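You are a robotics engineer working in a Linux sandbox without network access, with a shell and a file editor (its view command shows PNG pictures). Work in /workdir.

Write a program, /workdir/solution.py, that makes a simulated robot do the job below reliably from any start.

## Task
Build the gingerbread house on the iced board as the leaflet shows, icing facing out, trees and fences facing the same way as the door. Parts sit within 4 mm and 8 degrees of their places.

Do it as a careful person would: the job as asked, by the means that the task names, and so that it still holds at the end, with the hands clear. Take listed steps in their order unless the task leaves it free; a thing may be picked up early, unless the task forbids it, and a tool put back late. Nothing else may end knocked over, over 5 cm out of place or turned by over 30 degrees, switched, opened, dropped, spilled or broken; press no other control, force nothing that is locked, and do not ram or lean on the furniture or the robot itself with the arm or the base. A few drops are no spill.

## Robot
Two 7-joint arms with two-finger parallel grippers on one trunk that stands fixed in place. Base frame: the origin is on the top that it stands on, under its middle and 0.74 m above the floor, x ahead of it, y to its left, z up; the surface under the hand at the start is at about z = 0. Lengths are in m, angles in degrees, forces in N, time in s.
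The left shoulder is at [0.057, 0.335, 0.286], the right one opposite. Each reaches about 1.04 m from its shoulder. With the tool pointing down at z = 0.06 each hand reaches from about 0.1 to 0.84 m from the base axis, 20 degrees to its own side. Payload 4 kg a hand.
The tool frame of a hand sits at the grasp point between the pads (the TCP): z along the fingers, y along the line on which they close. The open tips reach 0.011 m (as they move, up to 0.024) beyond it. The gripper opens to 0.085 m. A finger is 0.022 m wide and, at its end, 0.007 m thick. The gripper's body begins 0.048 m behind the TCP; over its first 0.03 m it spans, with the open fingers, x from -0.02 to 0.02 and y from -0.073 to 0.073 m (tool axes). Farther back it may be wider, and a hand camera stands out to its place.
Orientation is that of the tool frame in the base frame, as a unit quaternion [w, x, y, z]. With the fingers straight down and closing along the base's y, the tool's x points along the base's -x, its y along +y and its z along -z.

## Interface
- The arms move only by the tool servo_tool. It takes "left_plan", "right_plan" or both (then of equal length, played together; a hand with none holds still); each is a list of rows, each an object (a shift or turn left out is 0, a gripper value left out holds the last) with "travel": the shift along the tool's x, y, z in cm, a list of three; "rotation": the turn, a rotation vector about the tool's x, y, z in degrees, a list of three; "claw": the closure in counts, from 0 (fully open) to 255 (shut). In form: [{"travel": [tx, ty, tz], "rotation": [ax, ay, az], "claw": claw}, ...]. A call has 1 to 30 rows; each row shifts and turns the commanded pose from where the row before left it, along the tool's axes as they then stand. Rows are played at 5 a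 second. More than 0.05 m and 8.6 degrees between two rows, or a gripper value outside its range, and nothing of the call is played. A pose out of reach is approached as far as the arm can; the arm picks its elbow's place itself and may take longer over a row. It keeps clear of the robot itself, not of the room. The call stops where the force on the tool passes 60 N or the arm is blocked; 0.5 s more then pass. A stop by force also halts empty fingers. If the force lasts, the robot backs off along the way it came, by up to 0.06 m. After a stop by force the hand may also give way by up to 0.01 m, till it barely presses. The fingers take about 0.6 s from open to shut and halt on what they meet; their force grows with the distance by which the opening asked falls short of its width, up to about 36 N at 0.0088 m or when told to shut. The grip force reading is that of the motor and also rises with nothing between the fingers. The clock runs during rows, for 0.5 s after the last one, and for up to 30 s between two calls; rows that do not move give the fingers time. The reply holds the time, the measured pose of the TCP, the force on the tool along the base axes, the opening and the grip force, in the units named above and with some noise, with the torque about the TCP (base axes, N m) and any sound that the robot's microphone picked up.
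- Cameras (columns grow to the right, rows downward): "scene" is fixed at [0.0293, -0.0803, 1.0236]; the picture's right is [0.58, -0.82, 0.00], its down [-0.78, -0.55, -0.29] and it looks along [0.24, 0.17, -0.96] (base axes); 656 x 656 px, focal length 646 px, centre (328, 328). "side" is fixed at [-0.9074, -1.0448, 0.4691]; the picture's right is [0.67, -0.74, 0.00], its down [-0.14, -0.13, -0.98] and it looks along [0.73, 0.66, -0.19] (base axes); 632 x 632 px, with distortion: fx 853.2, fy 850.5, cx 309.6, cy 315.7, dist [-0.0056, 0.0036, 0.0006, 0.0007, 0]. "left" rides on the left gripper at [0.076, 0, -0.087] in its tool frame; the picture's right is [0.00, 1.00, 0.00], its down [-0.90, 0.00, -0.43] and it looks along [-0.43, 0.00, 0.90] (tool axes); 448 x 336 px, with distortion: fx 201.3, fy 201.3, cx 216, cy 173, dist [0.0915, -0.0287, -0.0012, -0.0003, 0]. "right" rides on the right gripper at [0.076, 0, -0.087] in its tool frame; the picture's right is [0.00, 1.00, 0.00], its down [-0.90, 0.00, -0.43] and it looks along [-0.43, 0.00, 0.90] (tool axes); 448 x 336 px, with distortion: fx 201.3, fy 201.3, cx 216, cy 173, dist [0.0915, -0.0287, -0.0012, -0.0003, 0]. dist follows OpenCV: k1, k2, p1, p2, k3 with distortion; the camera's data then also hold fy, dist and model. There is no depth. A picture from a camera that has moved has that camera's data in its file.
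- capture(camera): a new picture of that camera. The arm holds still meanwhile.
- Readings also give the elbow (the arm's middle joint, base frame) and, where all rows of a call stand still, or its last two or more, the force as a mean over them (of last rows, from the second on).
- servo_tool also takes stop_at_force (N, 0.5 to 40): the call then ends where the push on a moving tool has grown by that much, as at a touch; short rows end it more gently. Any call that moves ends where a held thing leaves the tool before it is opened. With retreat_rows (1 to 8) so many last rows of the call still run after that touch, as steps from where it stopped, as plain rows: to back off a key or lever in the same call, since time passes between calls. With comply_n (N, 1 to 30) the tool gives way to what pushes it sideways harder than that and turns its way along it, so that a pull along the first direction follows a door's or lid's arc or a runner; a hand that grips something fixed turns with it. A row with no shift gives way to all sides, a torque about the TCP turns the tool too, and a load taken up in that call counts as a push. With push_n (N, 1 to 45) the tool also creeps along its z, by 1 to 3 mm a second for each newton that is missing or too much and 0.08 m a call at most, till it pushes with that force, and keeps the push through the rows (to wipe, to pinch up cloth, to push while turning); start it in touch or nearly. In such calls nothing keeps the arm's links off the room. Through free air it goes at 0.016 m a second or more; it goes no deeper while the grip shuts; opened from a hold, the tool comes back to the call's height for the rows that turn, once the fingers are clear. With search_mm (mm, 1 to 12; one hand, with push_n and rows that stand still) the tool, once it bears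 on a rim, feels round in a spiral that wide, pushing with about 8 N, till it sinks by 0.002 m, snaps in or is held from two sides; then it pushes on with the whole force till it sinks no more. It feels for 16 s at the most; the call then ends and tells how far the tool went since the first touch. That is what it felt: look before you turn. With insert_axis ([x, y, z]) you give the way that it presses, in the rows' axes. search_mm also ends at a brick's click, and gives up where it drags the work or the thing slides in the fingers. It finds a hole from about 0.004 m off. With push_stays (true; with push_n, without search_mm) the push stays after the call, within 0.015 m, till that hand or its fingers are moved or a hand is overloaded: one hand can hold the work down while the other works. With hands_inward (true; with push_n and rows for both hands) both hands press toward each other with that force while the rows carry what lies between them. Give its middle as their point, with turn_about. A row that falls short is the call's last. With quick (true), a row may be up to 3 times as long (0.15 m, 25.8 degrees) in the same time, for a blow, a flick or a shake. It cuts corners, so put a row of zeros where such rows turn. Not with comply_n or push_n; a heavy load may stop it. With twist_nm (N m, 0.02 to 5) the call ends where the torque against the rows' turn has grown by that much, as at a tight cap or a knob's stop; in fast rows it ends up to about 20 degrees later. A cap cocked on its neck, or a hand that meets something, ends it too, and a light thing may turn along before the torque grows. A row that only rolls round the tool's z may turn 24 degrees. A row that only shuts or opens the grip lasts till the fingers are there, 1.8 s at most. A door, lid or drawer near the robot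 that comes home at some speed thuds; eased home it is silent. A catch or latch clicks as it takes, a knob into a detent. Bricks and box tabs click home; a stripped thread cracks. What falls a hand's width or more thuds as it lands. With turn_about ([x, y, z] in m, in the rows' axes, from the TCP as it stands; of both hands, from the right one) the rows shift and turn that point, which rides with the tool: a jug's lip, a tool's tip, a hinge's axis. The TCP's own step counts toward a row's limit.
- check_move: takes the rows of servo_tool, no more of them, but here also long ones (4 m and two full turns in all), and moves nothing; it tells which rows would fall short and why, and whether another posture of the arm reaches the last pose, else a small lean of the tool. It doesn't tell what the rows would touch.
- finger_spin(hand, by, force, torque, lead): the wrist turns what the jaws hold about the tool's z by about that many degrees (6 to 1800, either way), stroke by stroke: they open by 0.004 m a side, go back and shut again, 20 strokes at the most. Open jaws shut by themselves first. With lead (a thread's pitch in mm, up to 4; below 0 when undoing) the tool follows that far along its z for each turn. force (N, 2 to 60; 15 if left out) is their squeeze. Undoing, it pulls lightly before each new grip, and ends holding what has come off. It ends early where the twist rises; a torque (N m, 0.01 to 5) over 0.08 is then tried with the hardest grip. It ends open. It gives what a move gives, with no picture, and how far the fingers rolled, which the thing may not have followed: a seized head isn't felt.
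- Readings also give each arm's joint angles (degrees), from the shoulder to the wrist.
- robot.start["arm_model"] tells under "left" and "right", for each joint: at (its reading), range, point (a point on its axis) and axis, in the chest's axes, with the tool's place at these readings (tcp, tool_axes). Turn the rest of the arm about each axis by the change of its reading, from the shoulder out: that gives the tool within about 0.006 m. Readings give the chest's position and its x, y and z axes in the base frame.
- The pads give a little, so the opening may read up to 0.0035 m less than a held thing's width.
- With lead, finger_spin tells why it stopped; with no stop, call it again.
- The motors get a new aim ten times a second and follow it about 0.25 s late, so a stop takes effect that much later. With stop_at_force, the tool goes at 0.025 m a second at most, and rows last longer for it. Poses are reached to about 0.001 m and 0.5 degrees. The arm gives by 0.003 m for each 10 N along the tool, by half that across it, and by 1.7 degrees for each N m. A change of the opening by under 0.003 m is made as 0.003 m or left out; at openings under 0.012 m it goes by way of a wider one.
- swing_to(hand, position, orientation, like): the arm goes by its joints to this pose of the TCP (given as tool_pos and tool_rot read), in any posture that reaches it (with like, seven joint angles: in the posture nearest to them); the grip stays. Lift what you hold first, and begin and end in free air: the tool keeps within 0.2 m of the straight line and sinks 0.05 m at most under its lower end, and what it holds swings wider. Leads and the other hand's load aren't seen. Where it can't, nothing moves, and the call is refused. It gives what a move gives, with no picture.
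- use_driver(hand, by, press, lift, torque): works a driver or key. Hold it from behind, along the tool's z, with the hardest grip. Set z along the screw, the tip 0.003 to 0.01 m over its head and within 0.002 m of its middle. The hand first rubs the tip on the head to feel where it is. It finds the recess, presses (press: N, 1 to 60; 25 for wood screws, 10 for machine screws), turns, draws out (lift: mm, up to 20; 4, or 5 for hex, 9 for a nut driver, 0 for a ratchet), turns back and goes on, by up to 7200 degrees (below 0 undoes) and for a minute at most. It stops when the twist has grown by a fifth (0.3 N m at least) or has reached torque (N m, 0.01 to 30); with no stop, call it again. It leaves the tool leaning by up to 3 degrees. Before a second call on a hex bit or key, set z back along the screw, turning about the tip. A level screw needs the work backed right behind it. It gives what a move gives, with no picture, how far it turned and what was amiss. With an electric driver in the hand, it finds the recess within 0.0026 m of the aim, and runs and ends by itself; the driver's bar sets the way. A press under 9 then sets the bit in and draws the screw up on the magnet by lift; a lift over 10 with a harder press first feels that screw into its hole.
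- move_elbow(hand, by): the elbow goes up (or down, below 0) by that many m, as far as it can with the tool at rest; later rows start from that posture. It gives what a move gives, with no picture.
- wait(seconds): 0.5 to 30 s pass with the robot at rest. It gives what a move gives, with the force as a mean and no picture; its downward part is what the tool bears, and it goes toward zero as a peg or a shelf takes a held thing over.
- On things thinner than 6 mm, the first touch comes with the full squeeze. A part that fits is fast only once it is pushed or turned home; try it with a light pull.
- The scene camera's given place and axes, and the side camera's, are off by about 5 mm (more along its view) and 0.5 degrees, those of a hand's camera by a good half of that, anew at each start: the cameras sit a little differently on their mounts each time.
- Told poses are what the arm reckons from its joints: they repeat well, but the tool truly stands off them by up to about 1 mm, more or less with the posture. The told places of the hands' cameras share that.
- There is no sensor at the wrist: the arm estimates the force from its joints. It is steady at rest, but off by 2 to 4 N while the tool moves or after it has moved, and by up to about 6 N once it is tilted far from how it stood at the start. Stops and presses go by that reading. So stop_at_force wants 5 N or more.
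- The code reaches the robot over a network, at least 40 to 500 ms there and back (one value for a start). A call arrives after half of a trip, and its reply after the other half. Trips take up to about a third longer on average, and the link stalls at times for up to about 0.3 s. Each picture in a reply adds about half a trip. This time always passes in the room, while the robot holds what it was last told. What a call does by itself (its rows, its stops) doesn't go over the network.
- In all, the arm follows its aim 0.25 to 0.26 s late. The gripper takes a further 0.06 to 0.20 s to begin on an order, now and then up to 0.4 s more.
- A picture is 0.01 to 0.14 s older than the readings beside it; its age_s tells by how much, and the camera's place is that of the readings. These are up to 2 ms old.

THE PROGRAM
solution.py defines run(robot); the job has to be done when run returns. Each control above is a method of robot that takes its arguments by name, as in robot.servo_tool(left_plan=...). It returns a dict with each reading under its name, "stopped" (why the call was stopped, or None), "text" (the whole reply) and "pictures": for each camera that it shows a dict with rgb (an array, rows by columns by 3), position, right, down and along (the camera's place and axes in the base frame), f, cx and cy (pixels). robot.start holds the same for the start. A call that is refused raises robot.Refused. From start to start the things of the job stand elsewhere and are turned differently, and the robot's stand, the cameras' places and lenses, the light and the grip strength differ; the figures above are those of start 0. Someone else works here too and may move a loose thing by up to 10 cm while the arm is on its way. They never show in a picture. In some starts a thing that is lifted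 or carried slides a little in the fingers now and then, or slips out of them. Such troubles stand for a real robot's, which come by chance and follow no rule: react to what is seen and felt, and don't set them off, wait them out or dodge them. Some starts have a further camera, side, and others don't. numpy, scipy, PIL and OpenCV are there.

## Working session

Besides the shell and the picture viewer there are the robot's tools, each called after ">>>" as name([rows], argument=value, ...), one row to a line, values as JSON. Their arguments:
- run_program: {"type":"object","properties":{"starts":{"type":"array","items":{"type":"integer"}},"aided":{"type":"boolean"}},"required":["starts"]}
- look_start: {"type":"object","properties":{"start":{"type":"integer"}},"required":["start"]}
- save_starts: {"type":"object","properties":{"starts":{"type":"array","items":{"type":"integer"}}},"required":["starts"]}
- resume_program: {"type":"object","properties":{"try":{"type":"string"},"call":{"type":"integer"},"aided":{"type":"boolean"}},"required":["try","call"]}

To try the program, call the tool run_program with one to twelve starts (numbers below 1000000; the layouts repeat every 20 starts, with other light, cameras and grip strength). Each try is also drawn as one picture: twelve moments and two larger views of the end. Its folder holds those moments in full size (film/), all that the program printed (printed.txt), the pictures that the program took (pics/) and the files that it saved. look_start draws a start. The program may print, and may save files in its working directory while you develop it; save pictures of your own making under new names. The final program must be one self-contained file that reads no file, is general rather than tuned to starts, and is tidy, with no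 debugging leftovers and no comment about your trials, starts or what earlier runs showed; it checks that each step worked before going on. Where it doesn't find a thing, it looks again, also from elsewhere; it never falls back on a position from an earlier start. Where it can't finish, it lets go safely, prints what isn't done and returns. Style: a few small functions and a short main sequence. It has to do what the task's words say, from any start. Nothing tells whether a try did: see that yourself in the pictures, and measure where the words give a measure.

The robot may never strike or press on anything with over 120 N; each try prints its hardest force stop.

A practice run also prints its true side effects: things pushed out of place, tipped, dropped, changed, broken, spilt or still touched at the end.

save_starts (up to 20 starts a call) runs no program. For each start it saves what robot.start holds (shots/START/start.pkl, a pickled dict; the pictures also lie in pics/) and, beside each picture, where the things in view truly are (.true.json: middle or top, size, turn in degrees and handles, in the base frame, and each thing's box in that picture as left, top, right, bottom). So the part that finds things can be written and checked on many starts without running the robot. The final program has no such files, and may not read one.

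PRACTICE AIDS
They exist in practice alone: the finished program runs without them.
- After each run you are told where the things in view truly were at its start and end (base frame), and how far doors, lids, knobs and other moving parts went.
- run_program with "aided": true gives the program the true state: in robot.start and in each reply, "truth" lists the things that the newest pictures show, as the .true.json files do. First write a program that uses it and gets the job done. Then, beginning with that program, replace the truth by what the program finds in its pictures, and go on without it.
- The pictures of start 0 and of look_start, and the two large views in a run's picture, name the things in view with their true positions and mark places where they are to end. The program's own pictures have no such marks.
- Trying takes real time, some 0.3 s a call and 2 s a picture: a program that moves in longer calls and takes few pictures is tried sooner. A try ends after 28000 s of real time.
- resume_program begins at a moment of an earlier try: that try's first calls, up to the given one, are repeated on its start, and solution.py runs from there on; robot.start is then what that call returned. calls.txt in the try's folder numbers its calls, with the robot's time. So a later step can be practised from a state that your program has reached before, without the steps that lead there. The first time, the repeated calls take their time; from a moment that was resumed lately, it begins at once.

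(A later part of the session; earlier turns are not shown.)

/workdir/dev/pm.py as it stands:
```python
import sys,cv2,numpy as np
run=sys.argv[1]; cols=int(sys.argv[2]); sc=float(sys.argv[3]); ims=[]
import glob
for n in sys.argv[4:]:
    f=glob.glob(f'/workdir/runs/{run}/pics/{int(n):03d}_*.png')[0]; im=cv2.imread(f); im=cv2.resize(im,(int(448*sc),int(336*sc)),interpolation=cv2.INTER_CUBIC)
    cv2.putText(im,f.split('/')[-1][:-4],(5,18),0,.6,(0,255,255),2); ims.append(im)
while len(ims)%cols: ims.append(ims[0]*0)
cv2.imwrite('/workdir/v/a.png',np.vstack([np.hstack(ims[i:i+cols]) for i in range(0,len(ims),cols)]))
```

>>> run_program(starts=[218,200,202,203,204,205,207,209])

```text
start 218: the program ran to its end; ended at 1703 s after 745 calls; force stops 0; side effects: none; picture: runs/087_start218/film.png
truly, at the start (base frame, m): iced board middle [0.39, -0.131, 0.009], turned -98.0 degrees; door gable middle [0.46, 0.107, 0.059], turned -95.0 degrees; window gable middle [0.472, 0.247, 0.059], turned -95.0 degrees; gingerbread wall middle [0.413, 0.252, 0.038], turned -95.0 degrees; biscuit tree middle [0.448, -0.32, 0.041], turned -90.0 degrees; biscuit fence middle [0.388, -0.348, 0.025], turned -90.0 degrees; gingerbread wall middle [0.4, 0.112, 0.038], turned -95.0 degrees; biscuit tree middle [0.448, -0.396, 0.041], turned -90.0 degrees; biscuit fence middle [0.388, -0.448, 0.025], turned -90.0 degrees; red lollipop middle [0.291, -0.36, 0.008], turned 130.0 degrees; roof slab middle [0.176, 0.224, 0.012], turned 179.0 degrees; roof slab middle [0.158, -0.003, 0.012], turned -127.0 degrees; biscuit chimney middle [0.177, -0.314, 0.019], turned 47.0 degrees; gingerbread leaflet middle [0.63, -0.116, 0.133], turned -89.0 degrees; biscuit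 rack middle [0.436, 0.18, 0.009], turned -95.0 degrees; biscuit rack middle [0.418, -0.398, 0.009], turned -90.0 degrees
truly, at the end (base frame, m): iced board middle [0.39, -0.131, 0.009], turned -98.0 degrees; door gable middle [0.38, -0.129, 0.059], turned -98.0 degrees; window gable middle [0.469, -0.143, 0.059], turned 82.0 degrees; gingerbread wall middle [0.419, -0.177, 0.038], turned -8.0 degrees; biscuit tree middle [0.348, -0.058, 0.041], turned -98.0 degrees; biscuit fence middle [0.304, -0.065, 0.025], turned -98.0 degrees; gingerbread wall middle [0.431, -0.095, 0.038], turned 172.0 degrees; biscuit tree middle [0.329, -0.189, 0.041], turned -98.0 degrees; biscuit fence middle [0.289, -0.169, 0.025], turned -98.0 degrees; red lollipop middle [0.334, -0.149, 0.04], turned 51.0 degrees; roof slab middle [0.42, -0.17, 0.098], turned -99.0 degrees; roof slab middle [0.43, -0.102, 0.098], turned -99.0 degrees; biscuit chimney middle [0.425, -0.136, 0.128], turned 81.0 degrees; piston rod middle [0.275, -0.64, 0.05], turned -90.0 degrees; star disc middle [0.275, -0.568, 0.033], turned -90.0 degrees; parts holder middle [0.275, -0.6, 0.016], turned -90.0 degrees
left roof slab: the roof slab is not where it was
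The house is built.

start 200: the program ran to its end; ended at 1293 s after 773 calls; force stops 0; side effects: none; picture: runs/087_start200/film.png
truly, at the start (base frame, m): iced board middle [0.346, 0.009, 0.009], turned -93.0 degrees; door gable middle [0.467, 0.25, 0.059], turned -86.0 degrees; window gable middle [0.458, 0.39, 0.059], turned -86.0 degrees; gingerbread wall middle [0.399, 0.386, 0.038], turned -86.0 degrees; biscuit tree middle [0.42, -0.17, 0.041], turned -115.0 degrees; biscuit fence middle [0.353, -0.169, 0.025], turned -115.0 degrees; gingerbread wall middle [0.407, 0.246, 0.038], turned -86.0 degrees; biscuit tree middle [0.387, -0.238, 0.041], turned -115.0 degrees; biscuit fence middle [0.311, -0.26, 0.025], turned -115.0 degrees; red lollipop middle [0.184, -0.1, 0.008], turned 176.0 degrees; roof slab middle [0.218, 0.361, 0.012], turned -126.0 degrees; roof slab middle [0.193, 0.206, 0.012], turned -164.0 degrees; biscuit chimney middle [0.487, -0.165, 0.019], turned -147.0 degrees; gingerbread leaflet middle [0.629, 0.02, 0.133], turned -90.0 degrees; biscuit rack middle [0.433, 0.318, 0.009], turned -86.0 degrees; biscuit rack middle [0.359, -0.227, 0.009], turned -115.0 degrees
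truly, at the end (base frame, m): iced board middle [0.346, 0.009, 0.009], turned -93.0 degrees; door gable middle [0.337, 0.01, 0.059], turned -93.0 degrees; window gable middle [0.427, 0.006, 0.059], turned 87.0 degrees; gingerbread wall middle [0.38, -0.034, 0.038], turned -2.0 degrees; biscuit tree middle [0.298, 0.078, 0.041], turned -93.0 degrees; biscuit fence middle [0.255, 0.066, 0.025], turned -93.0 degrees; gingerbread wall middle [0.384, 0.049, 0.038], turned 177.0 degrees; biscuit tree middle [0.291, -0.054, 0.041], turned -93.0 degrees; biscuit fence middle [0.25, -0.038, 0.025], turned -92.0 degrees; red lollipop middle [0.294, -0.015, 0.04], turned 56.0 degrees; roof slab middle [0.38, -0.026, 0.098], turned -93.0 degrees; roof slab middle [0.383, 0.042, 0.098], turned 87.0 degrees; biscuit chimney middle [0.381, 0.008, 0.128], turned -93.0 degrees; piston rod middle [0.275, -0.49, 0.05], turned -90.0 degrees; white piston middle [0.275, -0.73, 0.014], turned -90.0 degrees; press foot middle [0.365, -0.62, 0.013], turned -90.0 degrees
The house is built.

start 202: the program ran to its end; ended at 1552 s after 725 calls; force stops 0; side effects: none; picture: runs/087_start202/film.png
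truly, at the start (base frame, m): iced board middle [0.228, -0.131, 0.009], turned -97.0 degrees; door gable middle [0.353, 0.076, 0.059], turned -96.0 degrees; window gable middle [0.367, 0.216, 0.059], turned -96.0 degrees; gingerbread wall middle [0.307, 0.222, 0.038], turned -96.0 degrees; biscuit tree middle [0.297, -0.314, 0.041], turned -102.0 degrees; biscuit fence middle [0.233, -0.33, 0.025], turned -102.0 degrees; gingerbread wall middle [0.293, 0.082, 0.038], turned -96.0 degrees; biscuit tree middle [0.282, -0.389, 0.041], turned -102.0 degrees; biscuit fence middle [0.213, -0.428, 0.025], turned -102.0 degrees; red lollipop middle [0.429, -0.382, 0.008], turned 82.0 degrees; roof slab middle [0.157, 0.186, 0.012], turned -88.0 degrees; roof slab middle [0.169, 0.042, 0.012], turned -83.0 degrees; biscuit chimney middle [0.056, -0.204, 0.019], turned 21.0 degrees; gingerbread leaflet middle [0.519, -0.117, 0.133], turned -92.0 degrees; biscuit rack middle [0.33, 0.149, 0.009], turned -96.0 degrees; biscuit rack middle [0.252, -0.385, 0.009], turned -102.0 degrees
truly, at the end (base frame, m): iced board middle [0.228, -0.131, 0.009], turned -97.0 degrees; door gable middle [0.218, -0.13, 0.059], turned -97.0 degrees; window gable middle [0.308, -0.142, 0.059], turned 83.0 degrees; gingerbread wall middle [0.258, -0.177, 0.038], turned -7.0 degrees; biscuit tree middle [0.185, -0.059, 0.041], turned -97.0 degrees; biscuit fence middle [0.141, -0.067, 0.025], turned -97.0 degrees; gingerbread wall middle [0.268, -0.094, 0.038], turned 173.0 degrees; biscuit tree middle [0.168, -0.191, 0.041], turned -97.0 degrees; biscuit fence middle [0.128, -0.17, 0.025], turned -97.0 degrees; red lollipop middle [0.173, -0.15, 0.04], turned 51.0 degrees; roof slab middle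 [0.258, -0.17, 0.098], turned -98.0 degrees; roof slab middle [0.267, -0.102, 0.098], turned -98.0 degrees; biscuit chimney middle [0.263, -0.136, 0.128], turned 82.0 degrees; piston rod middle [0.175, -0.64, 0.05], turned -90.0 degrees; star disc middle [0.175, -0.568, 0.033], turned -90.0 degrees; clear barrel middle [0.315, -0.64, 0.05], turned -90.0 degrees
The house is built.

start 203: the program ran to its end; ended at 1743 s after 811 calls; force stops 0; side effects: none; picture: runs/087_start203/film.png
truly, at the start (base frame, m): iced board middle [0.357, -0.027, 0.009], turned -92.0 degrees; door gable middle [0.468, 0.205, 0.059], turned -95.0 degrees; window gable middle [0.48, 0.344, 0.059], turned -95.0 degrees; gingerbread wall middle [0.42, 0.35, 0.038], turned -95.0 degrees; biscuit tree middle [0.415, -0.182, 0.041], turned -90.0 degrees; biscuit fence middle [0.355, -0.21, 0.025], turned -90.0 degrees; gingerbread wall middle [0.409, 0.21, 0.038], turned -95.0 degrees; biscuit tree middle [0.415, -0.258, 0.041], turned -90.0 degrees; biscuit fence middle [0.355, -0.31, 0.025], turned -90.0 degrees; red lollipop middle [0.542, -0.375, 0.008], turned -109.0 degrees; roof slab middle [0.24, 0.293, 0.012], turned 66.0 degrees; roof slab middle [0.265, 0.158, 0.012], turned -57.0 degrees; biscuit chimney middle [0.23, -0.242, 0.019], turned -150.0 degrees; biscuit rack middle [0.444, 0.277, 0.009], turned -95.0 degrees; gingerbread leaflet middle [0.629, -0.03, 0.133], turned -90.0 degrees; biscuit rack middle [0.385, -0.26, 0.009], turned -90.0 degrees
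truly, at the end (base frame, m): iced board middle [0.357, -0.027, 0.009], turned -92.0 degrees; door gable middle [0.346, -0.027, 0.059], turned -92.0 degrees; window gable middle [0.437, -0.031, 0.059], turned 88.0 degrees; gingerbread wall middle [0.39, -0.07, 0.038], turned -2.0 degrees; biscuit tree middle [0.307, 0.041, 0.041], turned -92.0 degrees; biscuit fence middle [0.265, 0.029, 0.025], turned -92.0 degrees; gingerbread wall middle [0.393, 0.013, 0.038], turned 178.0 degrees; biscuit tree middle [0.302, -0.091, 0.041], turned -92.0 degrees; biscuit fence middle [0.26, -0.075, 0.025], turned -92.0 degrees; red lollipop middle [0.304, -0.051, 0.04], turned 58.0 degrees; roof slab middle [0.391, -0.063, 0.098], turned 87.0 degrees; roof slab middle [0.392, 0.006, 0.098], turned -93.0 degrees; biscuit chimney middle [0.392, -0.029, 0.128], turned -93.0 degrees; piston rod middle [0.275, -0.54, 0.05], turned -90.0 degrees; star disc middle [0.275, -0.468, 0.033], turned -90.0 degrees; parts holder middle [0.275, -0.5, 0.016], turned -90.0 degrees
left roof slab: the roof slab is not where it was
The house is built.

start 204: the program ran to its end; ended at 1566 s after 770 calls; force stops 0; side effects: none; picture: runs/087_start204/film.png
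truly, at the start (base frame, m): iced board middle [0.391, -0.034, 0.009], turned -85.0 degrees; door gable middle [0.404, 0.189, 0.059], turned -90.0 degrees; window gable middle [0.403, 0.329, 0.059], turned -90.0 degrees; gingerbread wall middle [0.343, 0.328, 0.038], turned -90.0 degrees; biscuit tree middle [0.381, -0.213, 0.041], turned -85.0 degrees; biscuit fence middle [0.324, -0.246, 0.025], turned -85.0 degrees; gingerbread wall middle [0.344, 0.188, 0.038], turned -90.0 degrees; biscuit tree middle [0.388, -0.289, 0.041], turned -85.0 degrees; biscuit fence middle [0.332, -0.346, 0.025], turned -85.0 degrees; red lollipop middle [0.513, -0.325, 0.008], turned 113.0 degrees; roof slab middle [0.242, 0.359, 0.012], turned -156.0 degrees; roof slab middle [0.23, 0.174, 0.012], turned 136.0 degrees; biscuit chimney middle [0.183, -0.325, 0.019], turned 82.0 degrees; biscuit rack middle [0.358, -0.294, 0.009], turned -85.0 degrees; biscuit rack middle [0.374, 0.258, 0.009], turned -90.0 degrees; chilled dough log middle [0.415, -0.45, 0.04], turned -90.0 degrees
truly, at the end (base frame, m): iced board middle [0.391, -0.034, 0.009], turned -85.0 degrees; door gable middle [0.381, -0.035, 0.059], turned -85.0 degrees; window gable middle [0.471, -0.027, 0.059], turned 95.0 degrees; gingerbread wall middle [0.43, -0.073, 0.038], turned 5.0 degrees; biscuit tree middle [0.333, 0.027, 0.041], turned -85.0 degrees; biscuit fence middle [0.293, 0.01, 0.025], turned -85.0 degrees; gingerbread wall middle [0.422, 0.01, 0.038], turned -175.0 degrees; biscuit tree middle [0.346, -0.105, 0.041], turned -85.0 degrees; biscuit fence middle [0.303, -0.094, 0.025], turned -85.0 degrees; red lollipop middle [0.342, -0.065, 0.04], turned 66.0 degrees; roof slab middle [0.429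, -0.065, 0.098], turned -85.0 degrees; roof slab middle [0.423, 0.003, 0.098], turned 95.0 degrees; biscuit chimney middle [0.427, -0.031, 0.128], turned 95.0 degrees; piston rod middle [0.275, -0.54, 0.05], turned -90.0 degrees; star disc middle [0.275, -0.468, 0.033], turned -90.0 degrees; parts holder middle [0.275, -0.5, 0.016], turned -90.0 degrees
chimney: the chimney is not where it was
The house is built.

start 205: the program ran to its end; ended at 2226 s after 922 calls; force stops 0; side effects: gin roof1 broken; picture: runs/087_start205/film.png
truly, at the start (base frame, m): iced board middle [0.365, -0.03, 0.009], turned -90.0 degrees; door gable middle [0.462, 0.175, 0.059], turned -92.0 degrees; window gable middle [0.467, 0.315, 0.059], turned -92.0 degrees; gingerbread wall middle [0.407, 0.317, 0.038], turned -92.0 degrees; biscuit tree middle [0.34, -0.177, 0.041], turned -59.0 degrees; biscuit fence middle [0.303, -0.232, 0.025], turned -59.0 degrees; gingerbread wall middle [0.402, 0.177, 0.038], turned -92.0 degrees; biscuit tree middle [0.379, -0.242, 0.041], turned -59.0 degrees; biscuit fence middle [0.355, -0.318, 0.025], turned -59.0 degrees; red lollipop middle [0.488, -0.24, 0.008], turned -14.0 degrees; roof slab middle [0.142, 0.198, 0.012], turned 145.0 degrees; roof slab middle [0.284, 0.14, 0.012], turned -91.0 degrees; biscuit chimney middle [0.196, -0.148, 0.019], turned -137.0 degrees; gingerbread leaflet middle [0.629, -0.03, 0.133], turned -90.0 degrees; biscuit rack middle [0.354, -0.26, 0.009], turned -59.0 degrees; biscuit rack middle [0.435, 0.246, 0.009], turned -92.0 degrees
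truly, at the end (base frame, m): iced board middle [0.365, -0.03, 0.009], turned -90.0 degrees; door gable middle [0.354, -0.029, 0.059], turned -90.0 degrees; window gable middle [0.445, -0.029, 0.059], turned 90.0 degrees; gingerbread wall middle [0.4, -0.071, 0.038], turned 0.0 degrees; biscuit tree middle [0.34, -0.177, 0.041], turned -59.0 degrees; biscuit fence middle [0.303, -0.232, 0.025], turned -59.0 degrees; gingerbread wall middle [0.399, 0.014, 0.038], turned -180.0 degrees; biscuit tree middle [0.379, -0.242, 0.041], turned -59.0 degrees; biscuit fence middle [0.355, -0.318, 0.025], turned -59.0 degrees; red lollipop middle [0.488, -0.24, 0.008], turned -14.0 degrees; roof slab middle [0.399, -0.064, 0.098], turned -90.0 degrees; roof slab middle [-8.454, 9.854, -60.731], turned -90.0 degrees; biscuit chimney middle [0.401, -0.01, 0.051], turned 88.0 degrees; piston rod middle [0.275, -0.54, 0.05], turned -90.0 degrees; star disc middle [0.275, -0.468, 0.033], turned -90.0 degrees; parts holder middle [0.275, -0.5, 0.016], turned -90.0 degrees
left roof slab: the roof slab is not where it was
chimney: the fingers missed the chimney
chimney: no chimney is to be found
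chimney: no chimney is to be found
chimney: no chimney is to be found
chimney: no chimney is to be found
chimney: no chimney is to be found
Not done: chimney, left tree, right tree, lollipop, left fence, right fence

start 207: the program ran to its end; ended at 1398 s after 728 calls; force stops 0; side effects: none; picture: runs/087_start207/film.png
truly, at the start (base frame, m): iced board middle [0.35, 0.03, 0.009], turned -88.0 degrees; door gable middle [0.371, 0.221, 0.059], turned -101.0 degrees; window gable middle [0.399, 0.358, 0.059], turned -101.0 degrees; gingerbread wall middle [0.34, 0.37, 0.038], turned -101.0 degrees; biscuit tree middle [0.389, -0.113, 0.041], turned -84.0 degrees; biscuit fence middle [0.333, -0.147, 0.025], turned -84.0 degrees; gingerbread wall middle [0.313, 0.233, 0.038], turned -101.0 degrees; biscuit tree middle [0.397, -0.188, 0.041], turned -84.0 degrees; biscuit fence middle [0.343, -0.247, 0.025], turned -84.0 degrees; red lollipop middle [0.111, -0.09, 0.008], turned 142.0 degrees; roof slab middle [0.198, 0.38, 0.012], turned -83.0 degrees; roof slab middle [0.062, 0.119, 0.012], turned 96.0 degrees; biscuit chimney middle [0.143, -0.237, 0.019], turned -171.0 degrees; biscuit rack middle [0.356, 0.295, 0.009], turned -101.0 degrees; gingerbread leaflet middle [0.579, 0.067, 0.133], turned -91.0 degrees; biscuit rack middle [0.368, -0.194, 0.009], turned -84.0 degrees
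truly, at the end (base frame, m): iced board middle [0.35, 0.029, 0.009], turned -88.0 degrees; door gable middle [0.34, 0.03, 0.059], turned -88.0 degrees; window gable middle [0.43, 0.032, 0.059], turned 91.0 degrees; gingerbread wall middle [0.386, -0.011, 0.038], turned 2.0 degrees; biscuit tree middle [0.296, 0.093, 0.041], turned -88.0 degrees; biscuit fence middle [0.254, 0.079, 0.025], turned -88.0 degrees; gingerbread wall middle [0.384, 0.072, 0.038], turned -178.0 degrees; biscuit tree middle [0.3, -0.038, 0.041], turned -88.0 degrees; biscuit fence middle [0.258, -0.025, 0.025], turned -88.0 degrees; red lollipop middle [0.298, 0.002, 0.04], turned 62.0 degrees; roof slab middle [0.386, -0.004, 0.098], turned 91.0 degrees; roof slab middle [0.383, 0.065, 0.098], turned -89.0 degrees; biscuit chimney middle [0.385, 0.031, 0.128], turned -89.0 degrees; piston rod middle [0.225, -0.49, 0.05], turned -90.0 degrees; press foot middle [0.315, -0.62, 0.013], turned -90.0 degrees; white piston middle [0.225, -0.73, 0.014], turned -90.0 degrees
right roof slab: the roof slab is not where it was
The house is built.

start 209: the program ran to its end; ended at 1189 s after 676 calls; force stops 0; side effects: none; picture: runs/087_start209/film.png
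truly, at the start (base frame, m): iced board middle [0.387, -0.13, 0.009], turned -91.0 degrees; door gable middle [0.483, 0.085, 0.059], turned -89.0 degrees; window gable middle [0.479, 0.225, 0.059], turned -89.0 degrees; gingerbread wall middle [0.419, 0.224, 0.038], turned -89.0 degrees; biscuit tree middle [0.472, -0.303, 0.041], turned -91.0 degrees; biscuit fence middle [0.412, -0.33, 0.025], turned -91.0 degrees; gingerbread wall middle [0.423, 0.084, 0.038], turned -89.0 degrees; biscuit tree middle [0.472, -0.379, 0.041], turned -91.0 degrees; biscuit fence middle [0.411, -0.43, 0.025], turned -91.0 degrees; red lollipop middle [0.196, -0.16, 0.008], turned -175.0 degrees; roof slab middle [0.183, 0.214, 0.012], turned 135.0 degrees; roof slab middle [0.244, 0.025, 0.012], turned -83.0 degrees; biscuit chimney middle [0.128, -0.181, 0.019], turned 90.0 degrees; biscuit rack middle [0.451, 0.154, 0.009], turned -89.0 degrees; biscuit rack middle [0.441, -0.38, 0.009], turned -91.0 degrees; gingerbread leaflet middle [0.629, -0.13, 0.133], turned -90.0 degrees
truly, at the end (base frame, m): iced board middle [0.387, -0.13, 0.009], turned -90.0 degrees; door gable middle [0.377, -0.13, 0.059], turned -90.0 degrees; window gable middle [0.468, -0.131, 0.059], turned 89.0 degrees; gingerbread wall middle [0.423, -0.172, 0.038], turned 0.0 degrees; biscuit tree middle [0.336, -0.064, 0.041], turned -90.0 degrees; biscuit fence middle [0.294, -0.077, 0.025], turned -90.0 degrees; gingerbread wall middle [0.423, -0.089, 0.038], turned 180.0 degrees; biscuit tree middle [0.335, -0.195, 0.041], turned -91.0 degrees; biscuit fence middle [0.293, -0.181, 0.025], turned -90.0 degrees; red lollipop middle [0.335, -0.156, 0.04], turned 44.0 degrees; roof slab middle [0.423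, -0.165, 0.098], turned -91.0 degrees; roof slab middle [0.423, -0.096, 0.098], turned -91.0 degrees; biscuit chimney middle [0.422, -0.13, 0.128], turned 89.0 degrees; piston rod middle [0.275, -0.64, 0.05], turned -90.0 degrees; star disc middle [0.275, -0.568, 0.033], turned -90.0 degrees; parts holder middle [0.275, -0.6, 0.016], turned -90.0 degrees
The house is built.
```

```bash
cd /workdir/runs/087_start205; cat printed.txt; awk '$1>290 && $1<660' calls.txt | awk '{printf "%s:%d%s ", $1,$2,substr($4,1,2)}'; echo; ls pics | grep png | sed 's/.png//' | tr '\n' ' '
```

```text
left roof slab: the roof slab is not where it was
chimney: the fingers missed the chimney
chimney: no chimney is to be found
chimney: no chimney is to be found
chimney: no chimney is to be found
chimney: no chimney is to be found
chimney: no chimney is to be found
Not done: chimney, left tree, right tree, lollipop, left fence, right fence
291:696ca 292:701sw 293:702ca 294:705sw 295:705ca 296:709sw 297:713sw 298:717sw 299:718ca 300:720se 301:723sw 302:724se 303:725ca 304:737sw 305:738ca 306:742sw 307:742ca 308:745sw 309:745ca 310:751sw 311:751ca 312:754sw 313:755ca 314:758sw 315:759ca 316:792sw 317:796sw 318:797se 319:797ca 320:800se 321:803sw 322:806sw 323:810sw 324:813sw 325:816sw 326:819se 327:819ca 328:822se 329:823se 330:826se 331:827se 332:829se 333:830se 334:832se 335:833se 336:835se 337:836se 338:838se 339:839se 340:841se 341:842se 342:844se 343:845se 344:847se 345:848se 346:849se 347:851se 348:852se 349:854se 350:855se 351:857se 352:858se 353:860se 354:861se 355:862se 356:864se 357:865se 358:867se 359:868se 360:869se 361:871se 362:872se 363:875se 364:877se 365:880sw 366:881se 367:883se 368:886se 369:890sw 370:894sw 371:896se 372:896ca 373:897ca 374:899se 375:900ca 376:901ca 377:902se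 378:903se 379:905se 380:906se 381:908se 382:909se 383:910ca 384:910ca 385:912se 386:914se 387:914ca 388:915ca 389:920se 390:923sw 391:927sw 392:928se 393:930se 394:934sw 395:938sw 396:941sw 397:945sw 398:945ca 399:951sw 400:954sw 401:955se 402:959sw 403:963sw 404:966sw 405:968se 406:969ca 407:972se 408:973se 409:976se 410:977se 411:979se 412:980se 413:982se 414:983se 415:985se 416:986se 417:988se 418:989se 419:990se 420:992se 421:994se 422:995se 423:997se 424:998se 425:1000se 426:1001se 427:1002se 428:1004se 429:1005se 430:1006se 431:1008se 432:1009se 433:1011se 434:1012se 435:1014se 436:1015se 437:1016se 438:1018se 439:1019se 440:1021se 441:1022se 442:1024se 443:1027se 444:1034sw 445:1036se 446:1041sw 447:1046sw 448:1046ca 449:1047ca 450:1049se 451:1050ca 452:1051ca 453:1052se 454:1053se 455:1054se 456:1056se 457:1058se 458:1059se 459:1059ca 460:1060ca 461:1062se 462:1064se 463:1064ca 464:1065ca 465:1069sw 466:1072sw 467:1074se 468:1080sw 469:1082se 470:1082ca 471:1091sw 472:1092ca 473:1094se 474:1099sw 475:1101se 476:1101ca 477:1104se 478:1108sw 479:1109se 480:1110ca 481:1114sw 482:1118sw 483:1119se 484:1125sw 485:1131sw 486:1137sw 487:1138se 488:1139ca 489:1142se 490:1143se 491:1145se 492:1146se 493:1148se 494:1149se 495:1150se 496:1152se 497:1153se 498:1155se 499:1156se 500:1158se 501:1160se 502:1162se 503:1164sw 504:1165se 505:1167se 506:1171sw 507:1175sw 508:1177se 509:1177ca 510:1178ca 511:1181se 512:1182ca 513:1182ca 514:1184se 515:1185se 516:1186se 517:1188se 518:1189se 519:1190se 520:1191ca 521:1192ca 522:1193se 523:1194ca 524:1194ca 525:1196se 526:1197ca 527:1198ca 528:1199se 529:1200se 530:1202se 531:1203se 532:1204se 533:1205se 534:1206ca 535:1207ca 536:1208se 537:1209ca 538:1209ca 539:1211se 540:1212ca 541:1213ca 542:1215se 543:1216se 544:1217se 545:1218se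 546:1220se 547:1221se 548:1221ca 549:1222ca 550:1224se 551:1224ca 552:1225ca 553:1227se 554:1227ca 555:1228ca 556:1230se 557:1232se 558:1233se 559:1234se 560:1235se 561:1236se 562:1237ca 563:1238ca 564:1240se 565:1240ca 566:1241ca 567:1243se 568:1243ca 569:1244ca 570:1246se 571:1247se 572:1249se 573:1250se 574:1251se 575:1253se 576:1253ca 577:1254ca 578:1256se 579:1256ca 580:1257ca 581:1259se 582:1259ca 583:1260ca 584:1262se 585:1264se 586:1265se 587:1266se 588:1268se 589:1269se 590:1269ca 591:1270ca 592:1272se 593:1272ca 594:1273ca 595:1275se 596:1275ca 597:1276ca 598:1277se 599:1279se 600:1280se 601:1281se 602:1282se 603:1284se 604:1284ca 605:1285ca 606:1287se 607:1287ca 608:1288ca 609:1290se 610:1292se 611:1293ca 612:1294ca 613:1300sw 614:1303sw 615:1305se 616:1307se 617:1312sw 618:1313se 619:1314ca 620:1317se 621:1319se 622:1321se 623:1323sw 624:1325se 625:1328se 626:1333sw 627:1339sw 628:1343sw 629:1346se 630:1347ca 631:1347ca 632:1351se 633:1351ca 634:1352ca 635:1354se 636:1356se 637:1357se 638:1358se 639:1359se 640:1361se 641:1361ca 642:1362ca 643:1364se 644:1366se 645:1366ca 646:1367ca 647:1376sw 648:1379sw 649:1381se 650:1383se 651:1392sw 652:1393se 653:1394ca 654:1397se 655:1399se 656:1400se 657:1401se 658:1403se 659:1404se 
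000_left 000_right 000_scene 000_side 001_scene 004_left 005_right 012_scene 017_left 021_left 024_left 026_left 029_left 032_left 034_left 040_right 045_right 048_right 050_right 053_right 056_right 058_right 065_left 072_left 097_left 098_right 100_left 101_right 108_left 109_right 111_left 112_right 116_left 117_right 127_left 132_left 155_left 156_right 158_left 159_right 166_left 167_right 169_left 170_right 173_left 174_right 185_left 195_right 218_right 219_left 221_right 222_left 228_right 229_left 232_right 233_left 236_right 237_left 245_left 250_left 264_left 265_right 267_left 268_right 274_left 275_right 277_left 278_right 281_left 282_right 288_left 293_right 298_right 305_left 315_right 326_left 330_left 332_left 334_left 336_left 338_left 341_left 345_right 349_right 351_right 353_right 356_right 358_right 360_right 362_scene 366_left 375_right 422_right 423_left 425_right 426_left 433_right 434_left 437_right 438_left 449_left 457_right 501_right 502_left 504_right 505_left 512_right 513_left 516_right 517_left 523_right 525_right 530_right 534_right 542_left 564_left 565_right 567_left 568_right 575_left 576_right 578_left 579_right 581_left 582_right 589_left 590_right 592_left 593_right 595_left 596_right 604_left 605_right 607_left 608_right 610_left 611_right 618_left 619_right 621_left 622_right 624_left 625_right 632_left 633_right 635_left 636_right 638_left 639_right 646_left 647_right 649_left 650_right 652_left 653_right 661_left 662_right 664_left 665_right 668_left 669_right 676_right 687_right 688_left 690_right 691_left 699_right 700_left 703_right 704_left 711_left 771_left 776_left 778_left 780_left 782_left 784_left 786_left 790_right 792_right 794_right 796_right 798_right 800_right 802_right 804_scene 813_left 817_left 819_left 821_left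 823_left 826_left 828_left 832_right 836_right 838_right 840_right 842_right 844_right 846_right 848_scene 857_left 861_left 863_left 865_left 867_left 870_left 872_left 876_right 880_right 882_right 884_right 886_right 888_right 890_right 892_scene 901_left 905_left 907_left 909_left 911_left 913_left 915_left 920_right 924_right 926_right 928_right 930_right 932_right 934_right 936_scene 945_left 949_left 951_left 953_left 955_left 957_left 959_left 964_right 968_right 970_right 972_right 974_right 976_right 978_right 980_scene 
```

View /workdir/runs/087_start205/film.png

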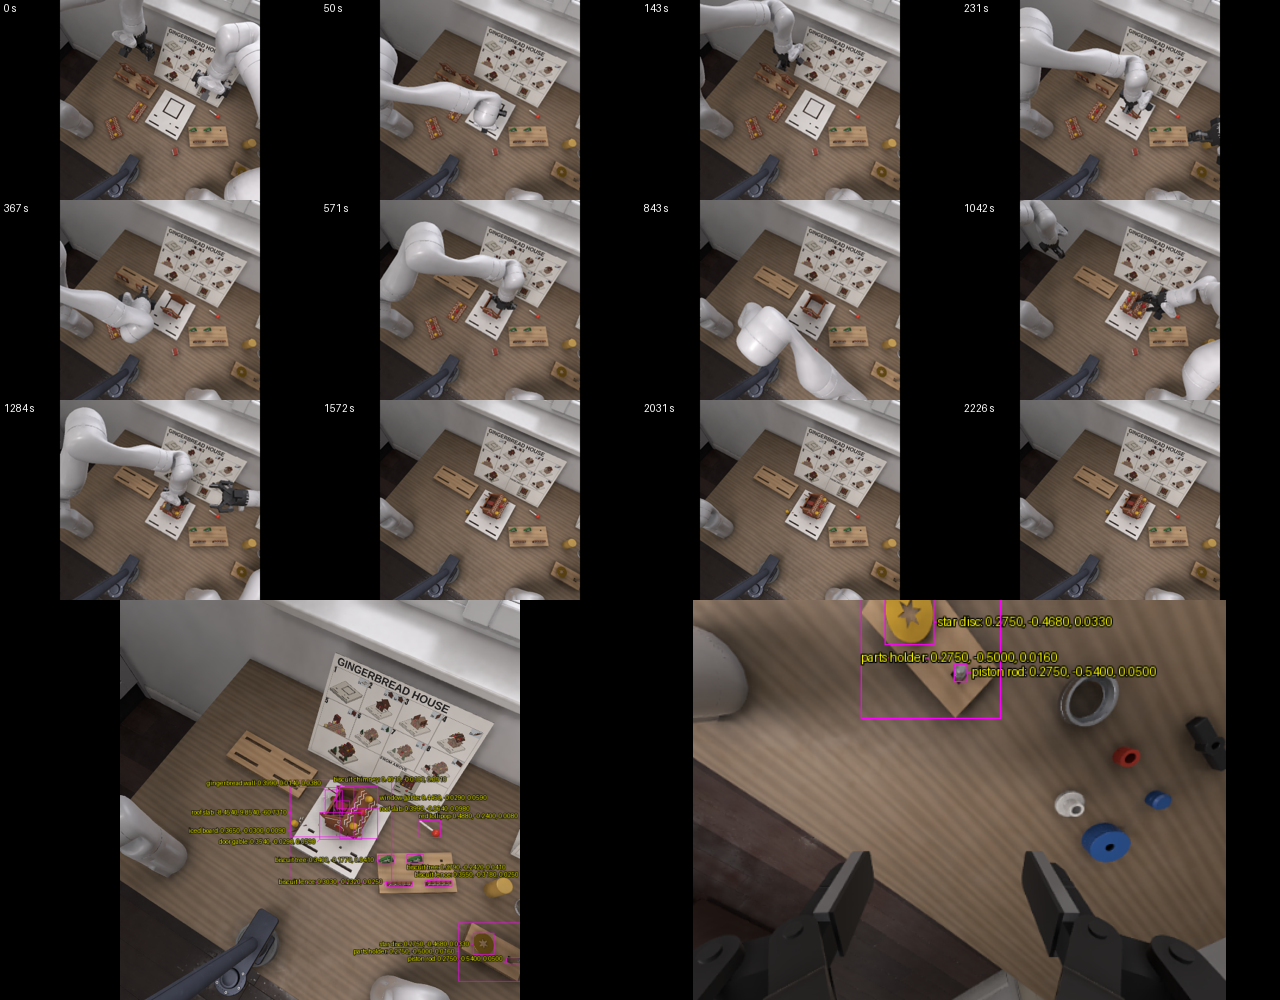

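```bash
cd /workdir/dev; python pm.py 087_start205 4 0.9 523 525 530 534 564 565 567 568 575 576 578 579 581 582 661 662; awk '$1>652 && $1<720' ../runs/087_start205/calls.txt | awk '{printf "%s:%.1f%s ", $1,$2,substr($4,1,2)}'
```

```text
653:1394.3ca 654:1397.4se 655:1399.0se 656:1400.5se 657:1401.9se 658:1403.3se 659:1404.9se 660:1406.4se 661:1407.7se 662:1409.2se 663:1410.6se 664:1412.1se 665:1413.7se 666:1415.2se 667:1416.6se 668:1418.1se 669:1419.6se 670:1421.0se 671:1422.6se 672:1424.1se 673:1425.5se 674:1426.9se 675:1428.4se 676:1429.9se 677:1431.5se 678:1432.9se 679:1434.4se 680:1435.8se 681:1437.3se 682:1438.8se 683:1440.2se 684:1441.7se 685:1443.1se 686:1444.5se 687:1446.0se 688:1447.3se 689:1448.7se 690:1450.4se 691:1451.8se 692:1453.2se 693:1454.9se 694:1456.3se 695:1457.8se 696:1459.3se 697:1460.7se 698:1462.2wa 699:1463.7wa 700:1465.2wa 701:1466.7wa 702:1468.2se 703:1470.2se 704:1474.0sw 705:1477.3sw 706:1478.8se 707:1480.8se 708:1482.6sw 709:1486.3sw 710:1489.7sw 711:1491.3se 712:1491.8ca 713:1494.0se 714:1498.0sw 715:1499.2se 716:1499.7ca 717:1503.4sw 718:1503.9ca 719:1507.9sw 
```

View /workdir/v/a.png

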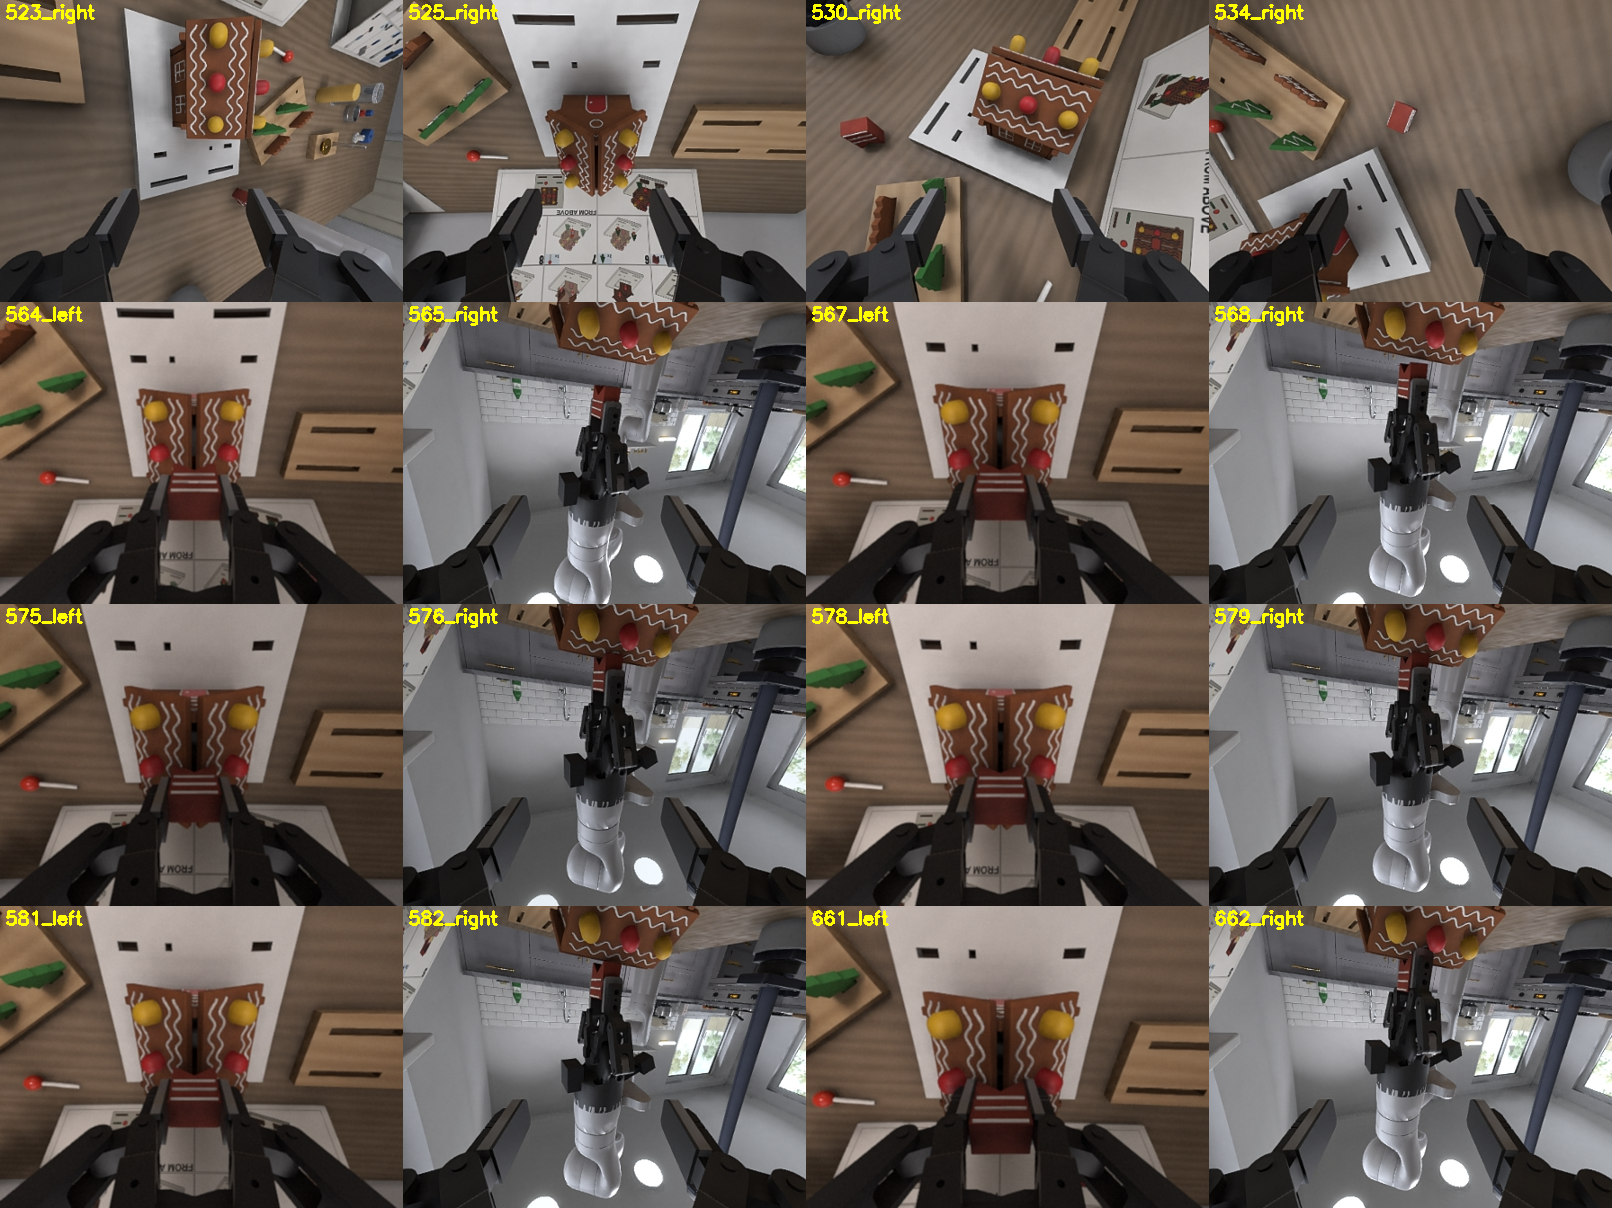

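```bash
cd /workdir/dev; python pm.py 087_start205 4 0.9 664 665 668 669 676 687 688 690 691 699 700 703 704 711 771 776; grep -n "def insight" -A22 p2_see.py; grep -n "^def fit" -A60 p2_see.py; grep -n "def prior_for" -A8 p2_see.py
```

```text
227:def insight(shot, shape, T, room):
228-    """How much a picture would tell about the pose of a shape on the board, as a normal matrix."""
229-    *_, colours, jacobian, worth = visible_rim(shot, shape, T, shot.hiding(shape, T, room.pieces()), room.icing)
230-    return equations(jacobian, colours, np.zeros(len(colours)), worth)[0]
231-
232-
233-def face_colours(shot, piece, bodies):
234-    """Of the face that a flat piece shows: whether it is the -y one, whether it is iced, and whether it has a red door."""
235-    eye = carry(inv(piece.pose), shot.pose[:3, 3])
236-    points = piece.shape.filling(2 * MM, 2.4 * MM) * [1, 0, 1] + [0, np.sign(eye[1]) * 3.5 * MM, 0]
237-    pixels = shot.pixels(points, piece.pose)
238-    nearer = [b for b in bodies if carry(inv(piece.pose), b.middle)[1] * np.sign(eye[1]) > 0.01]
239-    free = (sample(shot.covered(nearer, 1), pixels, 0) == 0) & (points[:, 2] > piece.shape.sunk + 3 * MM)
240-    door = free & (abs(points[:, 0]) < 8 * MM) & (abs(points[:, 2] - 31 * MM) < 9 * MM)
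241-    icing = (sample(shot.likeness(piece.shape.colour), pixels[free]) < 0.6).sum() / max(free.sum(), 1)
242-    red = (sample(shot.likeness("red"), pixels[door]) > 0.5).sum() / max(door.sum(), 1)
243-    return eye[1] < 0, icing, red
244-
245-
246-def calibrate(shots, board):
247-    """Adjust the cameras' mounts and the board's pose to all these pictures of the board."""
248-    cameras = list(dict.fromkeys(shot.camera for shot in shots))
249-    masks, guess = [shot.covered([]) for shot in shots], board
207:def fit(shots, shape, guess, sigma, bodies=(), reaches=(6, 4, 3, 2, 1.5, 1.5), floor=-1.0, slack=SLACK):
208-    """The pose near a guess (sigma: in the shape's axes) that lays the outline on the pictures' edges."""
209-    masks = [shot.hiding(shape, guess, bodies) for shot in shots]
210-    T, prior = guess, prior_for(shape, sigma)
211-    for reach in reaches:
212-        hessian, gradient, met, due = prior.copy(), prior @ twist_of(inv(T) @ guess), 0, 0
213-        for shot, mask in zip(shots, masks):
214-            h, g, m, d = measure(shot, shape, T, mask, reach, floor)
215-            h, g = loosened(h, g, shot, T, slack)
216-            hessian, gradient, met, due = hessian + h, gradient + g, met + m, due + d
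217-        T = T @ motion(np.linalg.solve(hessian, gradient))
218-    return Match(T, met, due)
219-
220-
221-def best_fit(shots, shape, guesses, sigma, bodies=(), **options):
222-    """The best match from several first guesses."""
223-    fits = [fit(shots, shape, T, sigma, bodies, **options) for T in guesses]
224-    return max(fits, key=lambda found: found.evidence, default=Match())
225-
226-
227-def insight(shot, shape, T, room):
228-    """How much a picture would tell about the pose of a shape on the board, as a normal matrix."""
229-    *_, colours, jacobian, worth = visible_rim(shot, shape, T, shot.hiding(shape, T, room.pieces()), room.icing)
230-    return equations(jacobian, colours, np.zeros(len(colours)), worth)[0]
231-
232-
233-def face_colours(shot, piece, bodies):
234-    """Of the face that a flat piece shows: whether it is the -y one, whether it is iced, and whether it has a red door."""
235-    eye = carry(inv(piece.pose), shot.pose[:3, 3])
236-    points = piece.shape.filling(2 * MM, 2.4 * MM) * [1, 0, 1] + [0, np.sign(eye[1]) * 3.5 * MM, 0]
237-    pixels = shot.pixels(points, piece.pose)
238-    nearer = [b for b in bodies if carry(inv(piece.pose), b.middle)[1] * np.sign(eye[1]) > 0.01]
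239-    free = (sample(shot.covered(nearer, 1), pixels, 0) == 0) & (points[:, 2] > piece.shape.sunk + 3 * MM)
240-    door = free & (abs(points[:, 0]) < 8 * MM) & (abs(points[:, 2] - 31 * MM) < 9 * MM)
241-    icing = (sample(shot.likeness(piece.shape.colour), pixels[free]) < 0.6).sum() / max(free.sum(), 1)
242-    red = (sample(shot.likeness("red"), pixels[door]) > 0.5).sum() / max(door.sum(), 1)
243-    return eye[1] < 0, icing, red
244-
245-
246-def calibrate(shots, board):
247-    """Adjust the cameras' mounts and the board's pose to all these pictures of the board."""
248-    cameras = list(dict.fromkeys(shot.camera for shot in shots))
249-    masks, guess = [shot.covered([]) for shot in shots], board
250-    prior = np.concatenate([spread([20, 20, 0.7], [0.1, 0.1, 5])] + [c.doubt for c in cameras]) ** -2.0
251-    for reach in (9, 7, 5, 3, 2, 1.5, 1.5):
252-        drift = np.concatenate([twist_of(inv(board) @ guess)] + [-twist_of(c.mount) for c in cameras])
253-        hessian, gradient = np.diag(prior), prior * drift
254-        for shot, mask in zip(shots, masks):
255-            h, g = loosened(*measure(shot, BOARD, board, mask, reach)[:2], shot, board, SLACK)
256-            link, k = np.eye(6, len(prior)), 6 + 6 * cameras.index(shot.camera)
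257-            link[:, k:k + 6] = -adjoint(inv(board) @ shot.pose)
258-            hessian, gradient = hessian + link.T @ h @ link, gradient + link.T @ g
259-        steps = np.linalg.solve(hessian, gradient).reshape(-1, 6)
260-        board = board @ motion(steps[0])
261-        for camera, step in zip(cameras, steps[1:]):
262-            camera.mount = camera.mount @ motion(step)
263-    return board
264-
265-
266-def balance_white(shots, board):
267-    """Take each camera's white from the board."""
186:def prior_for(shape, sigma):
187-    to_centre = adjoint(shift(*-shape.middle))
188-    return to_centre.T @ np.diag(sigma ** -2.0) @ to_centre
189-
190-
191-@dataclass
192-class Match:
193-    """A fitted pose, with the numbers of outline points that meet an edge and that are in view."""
194-    pose: np.ndarray = None
```

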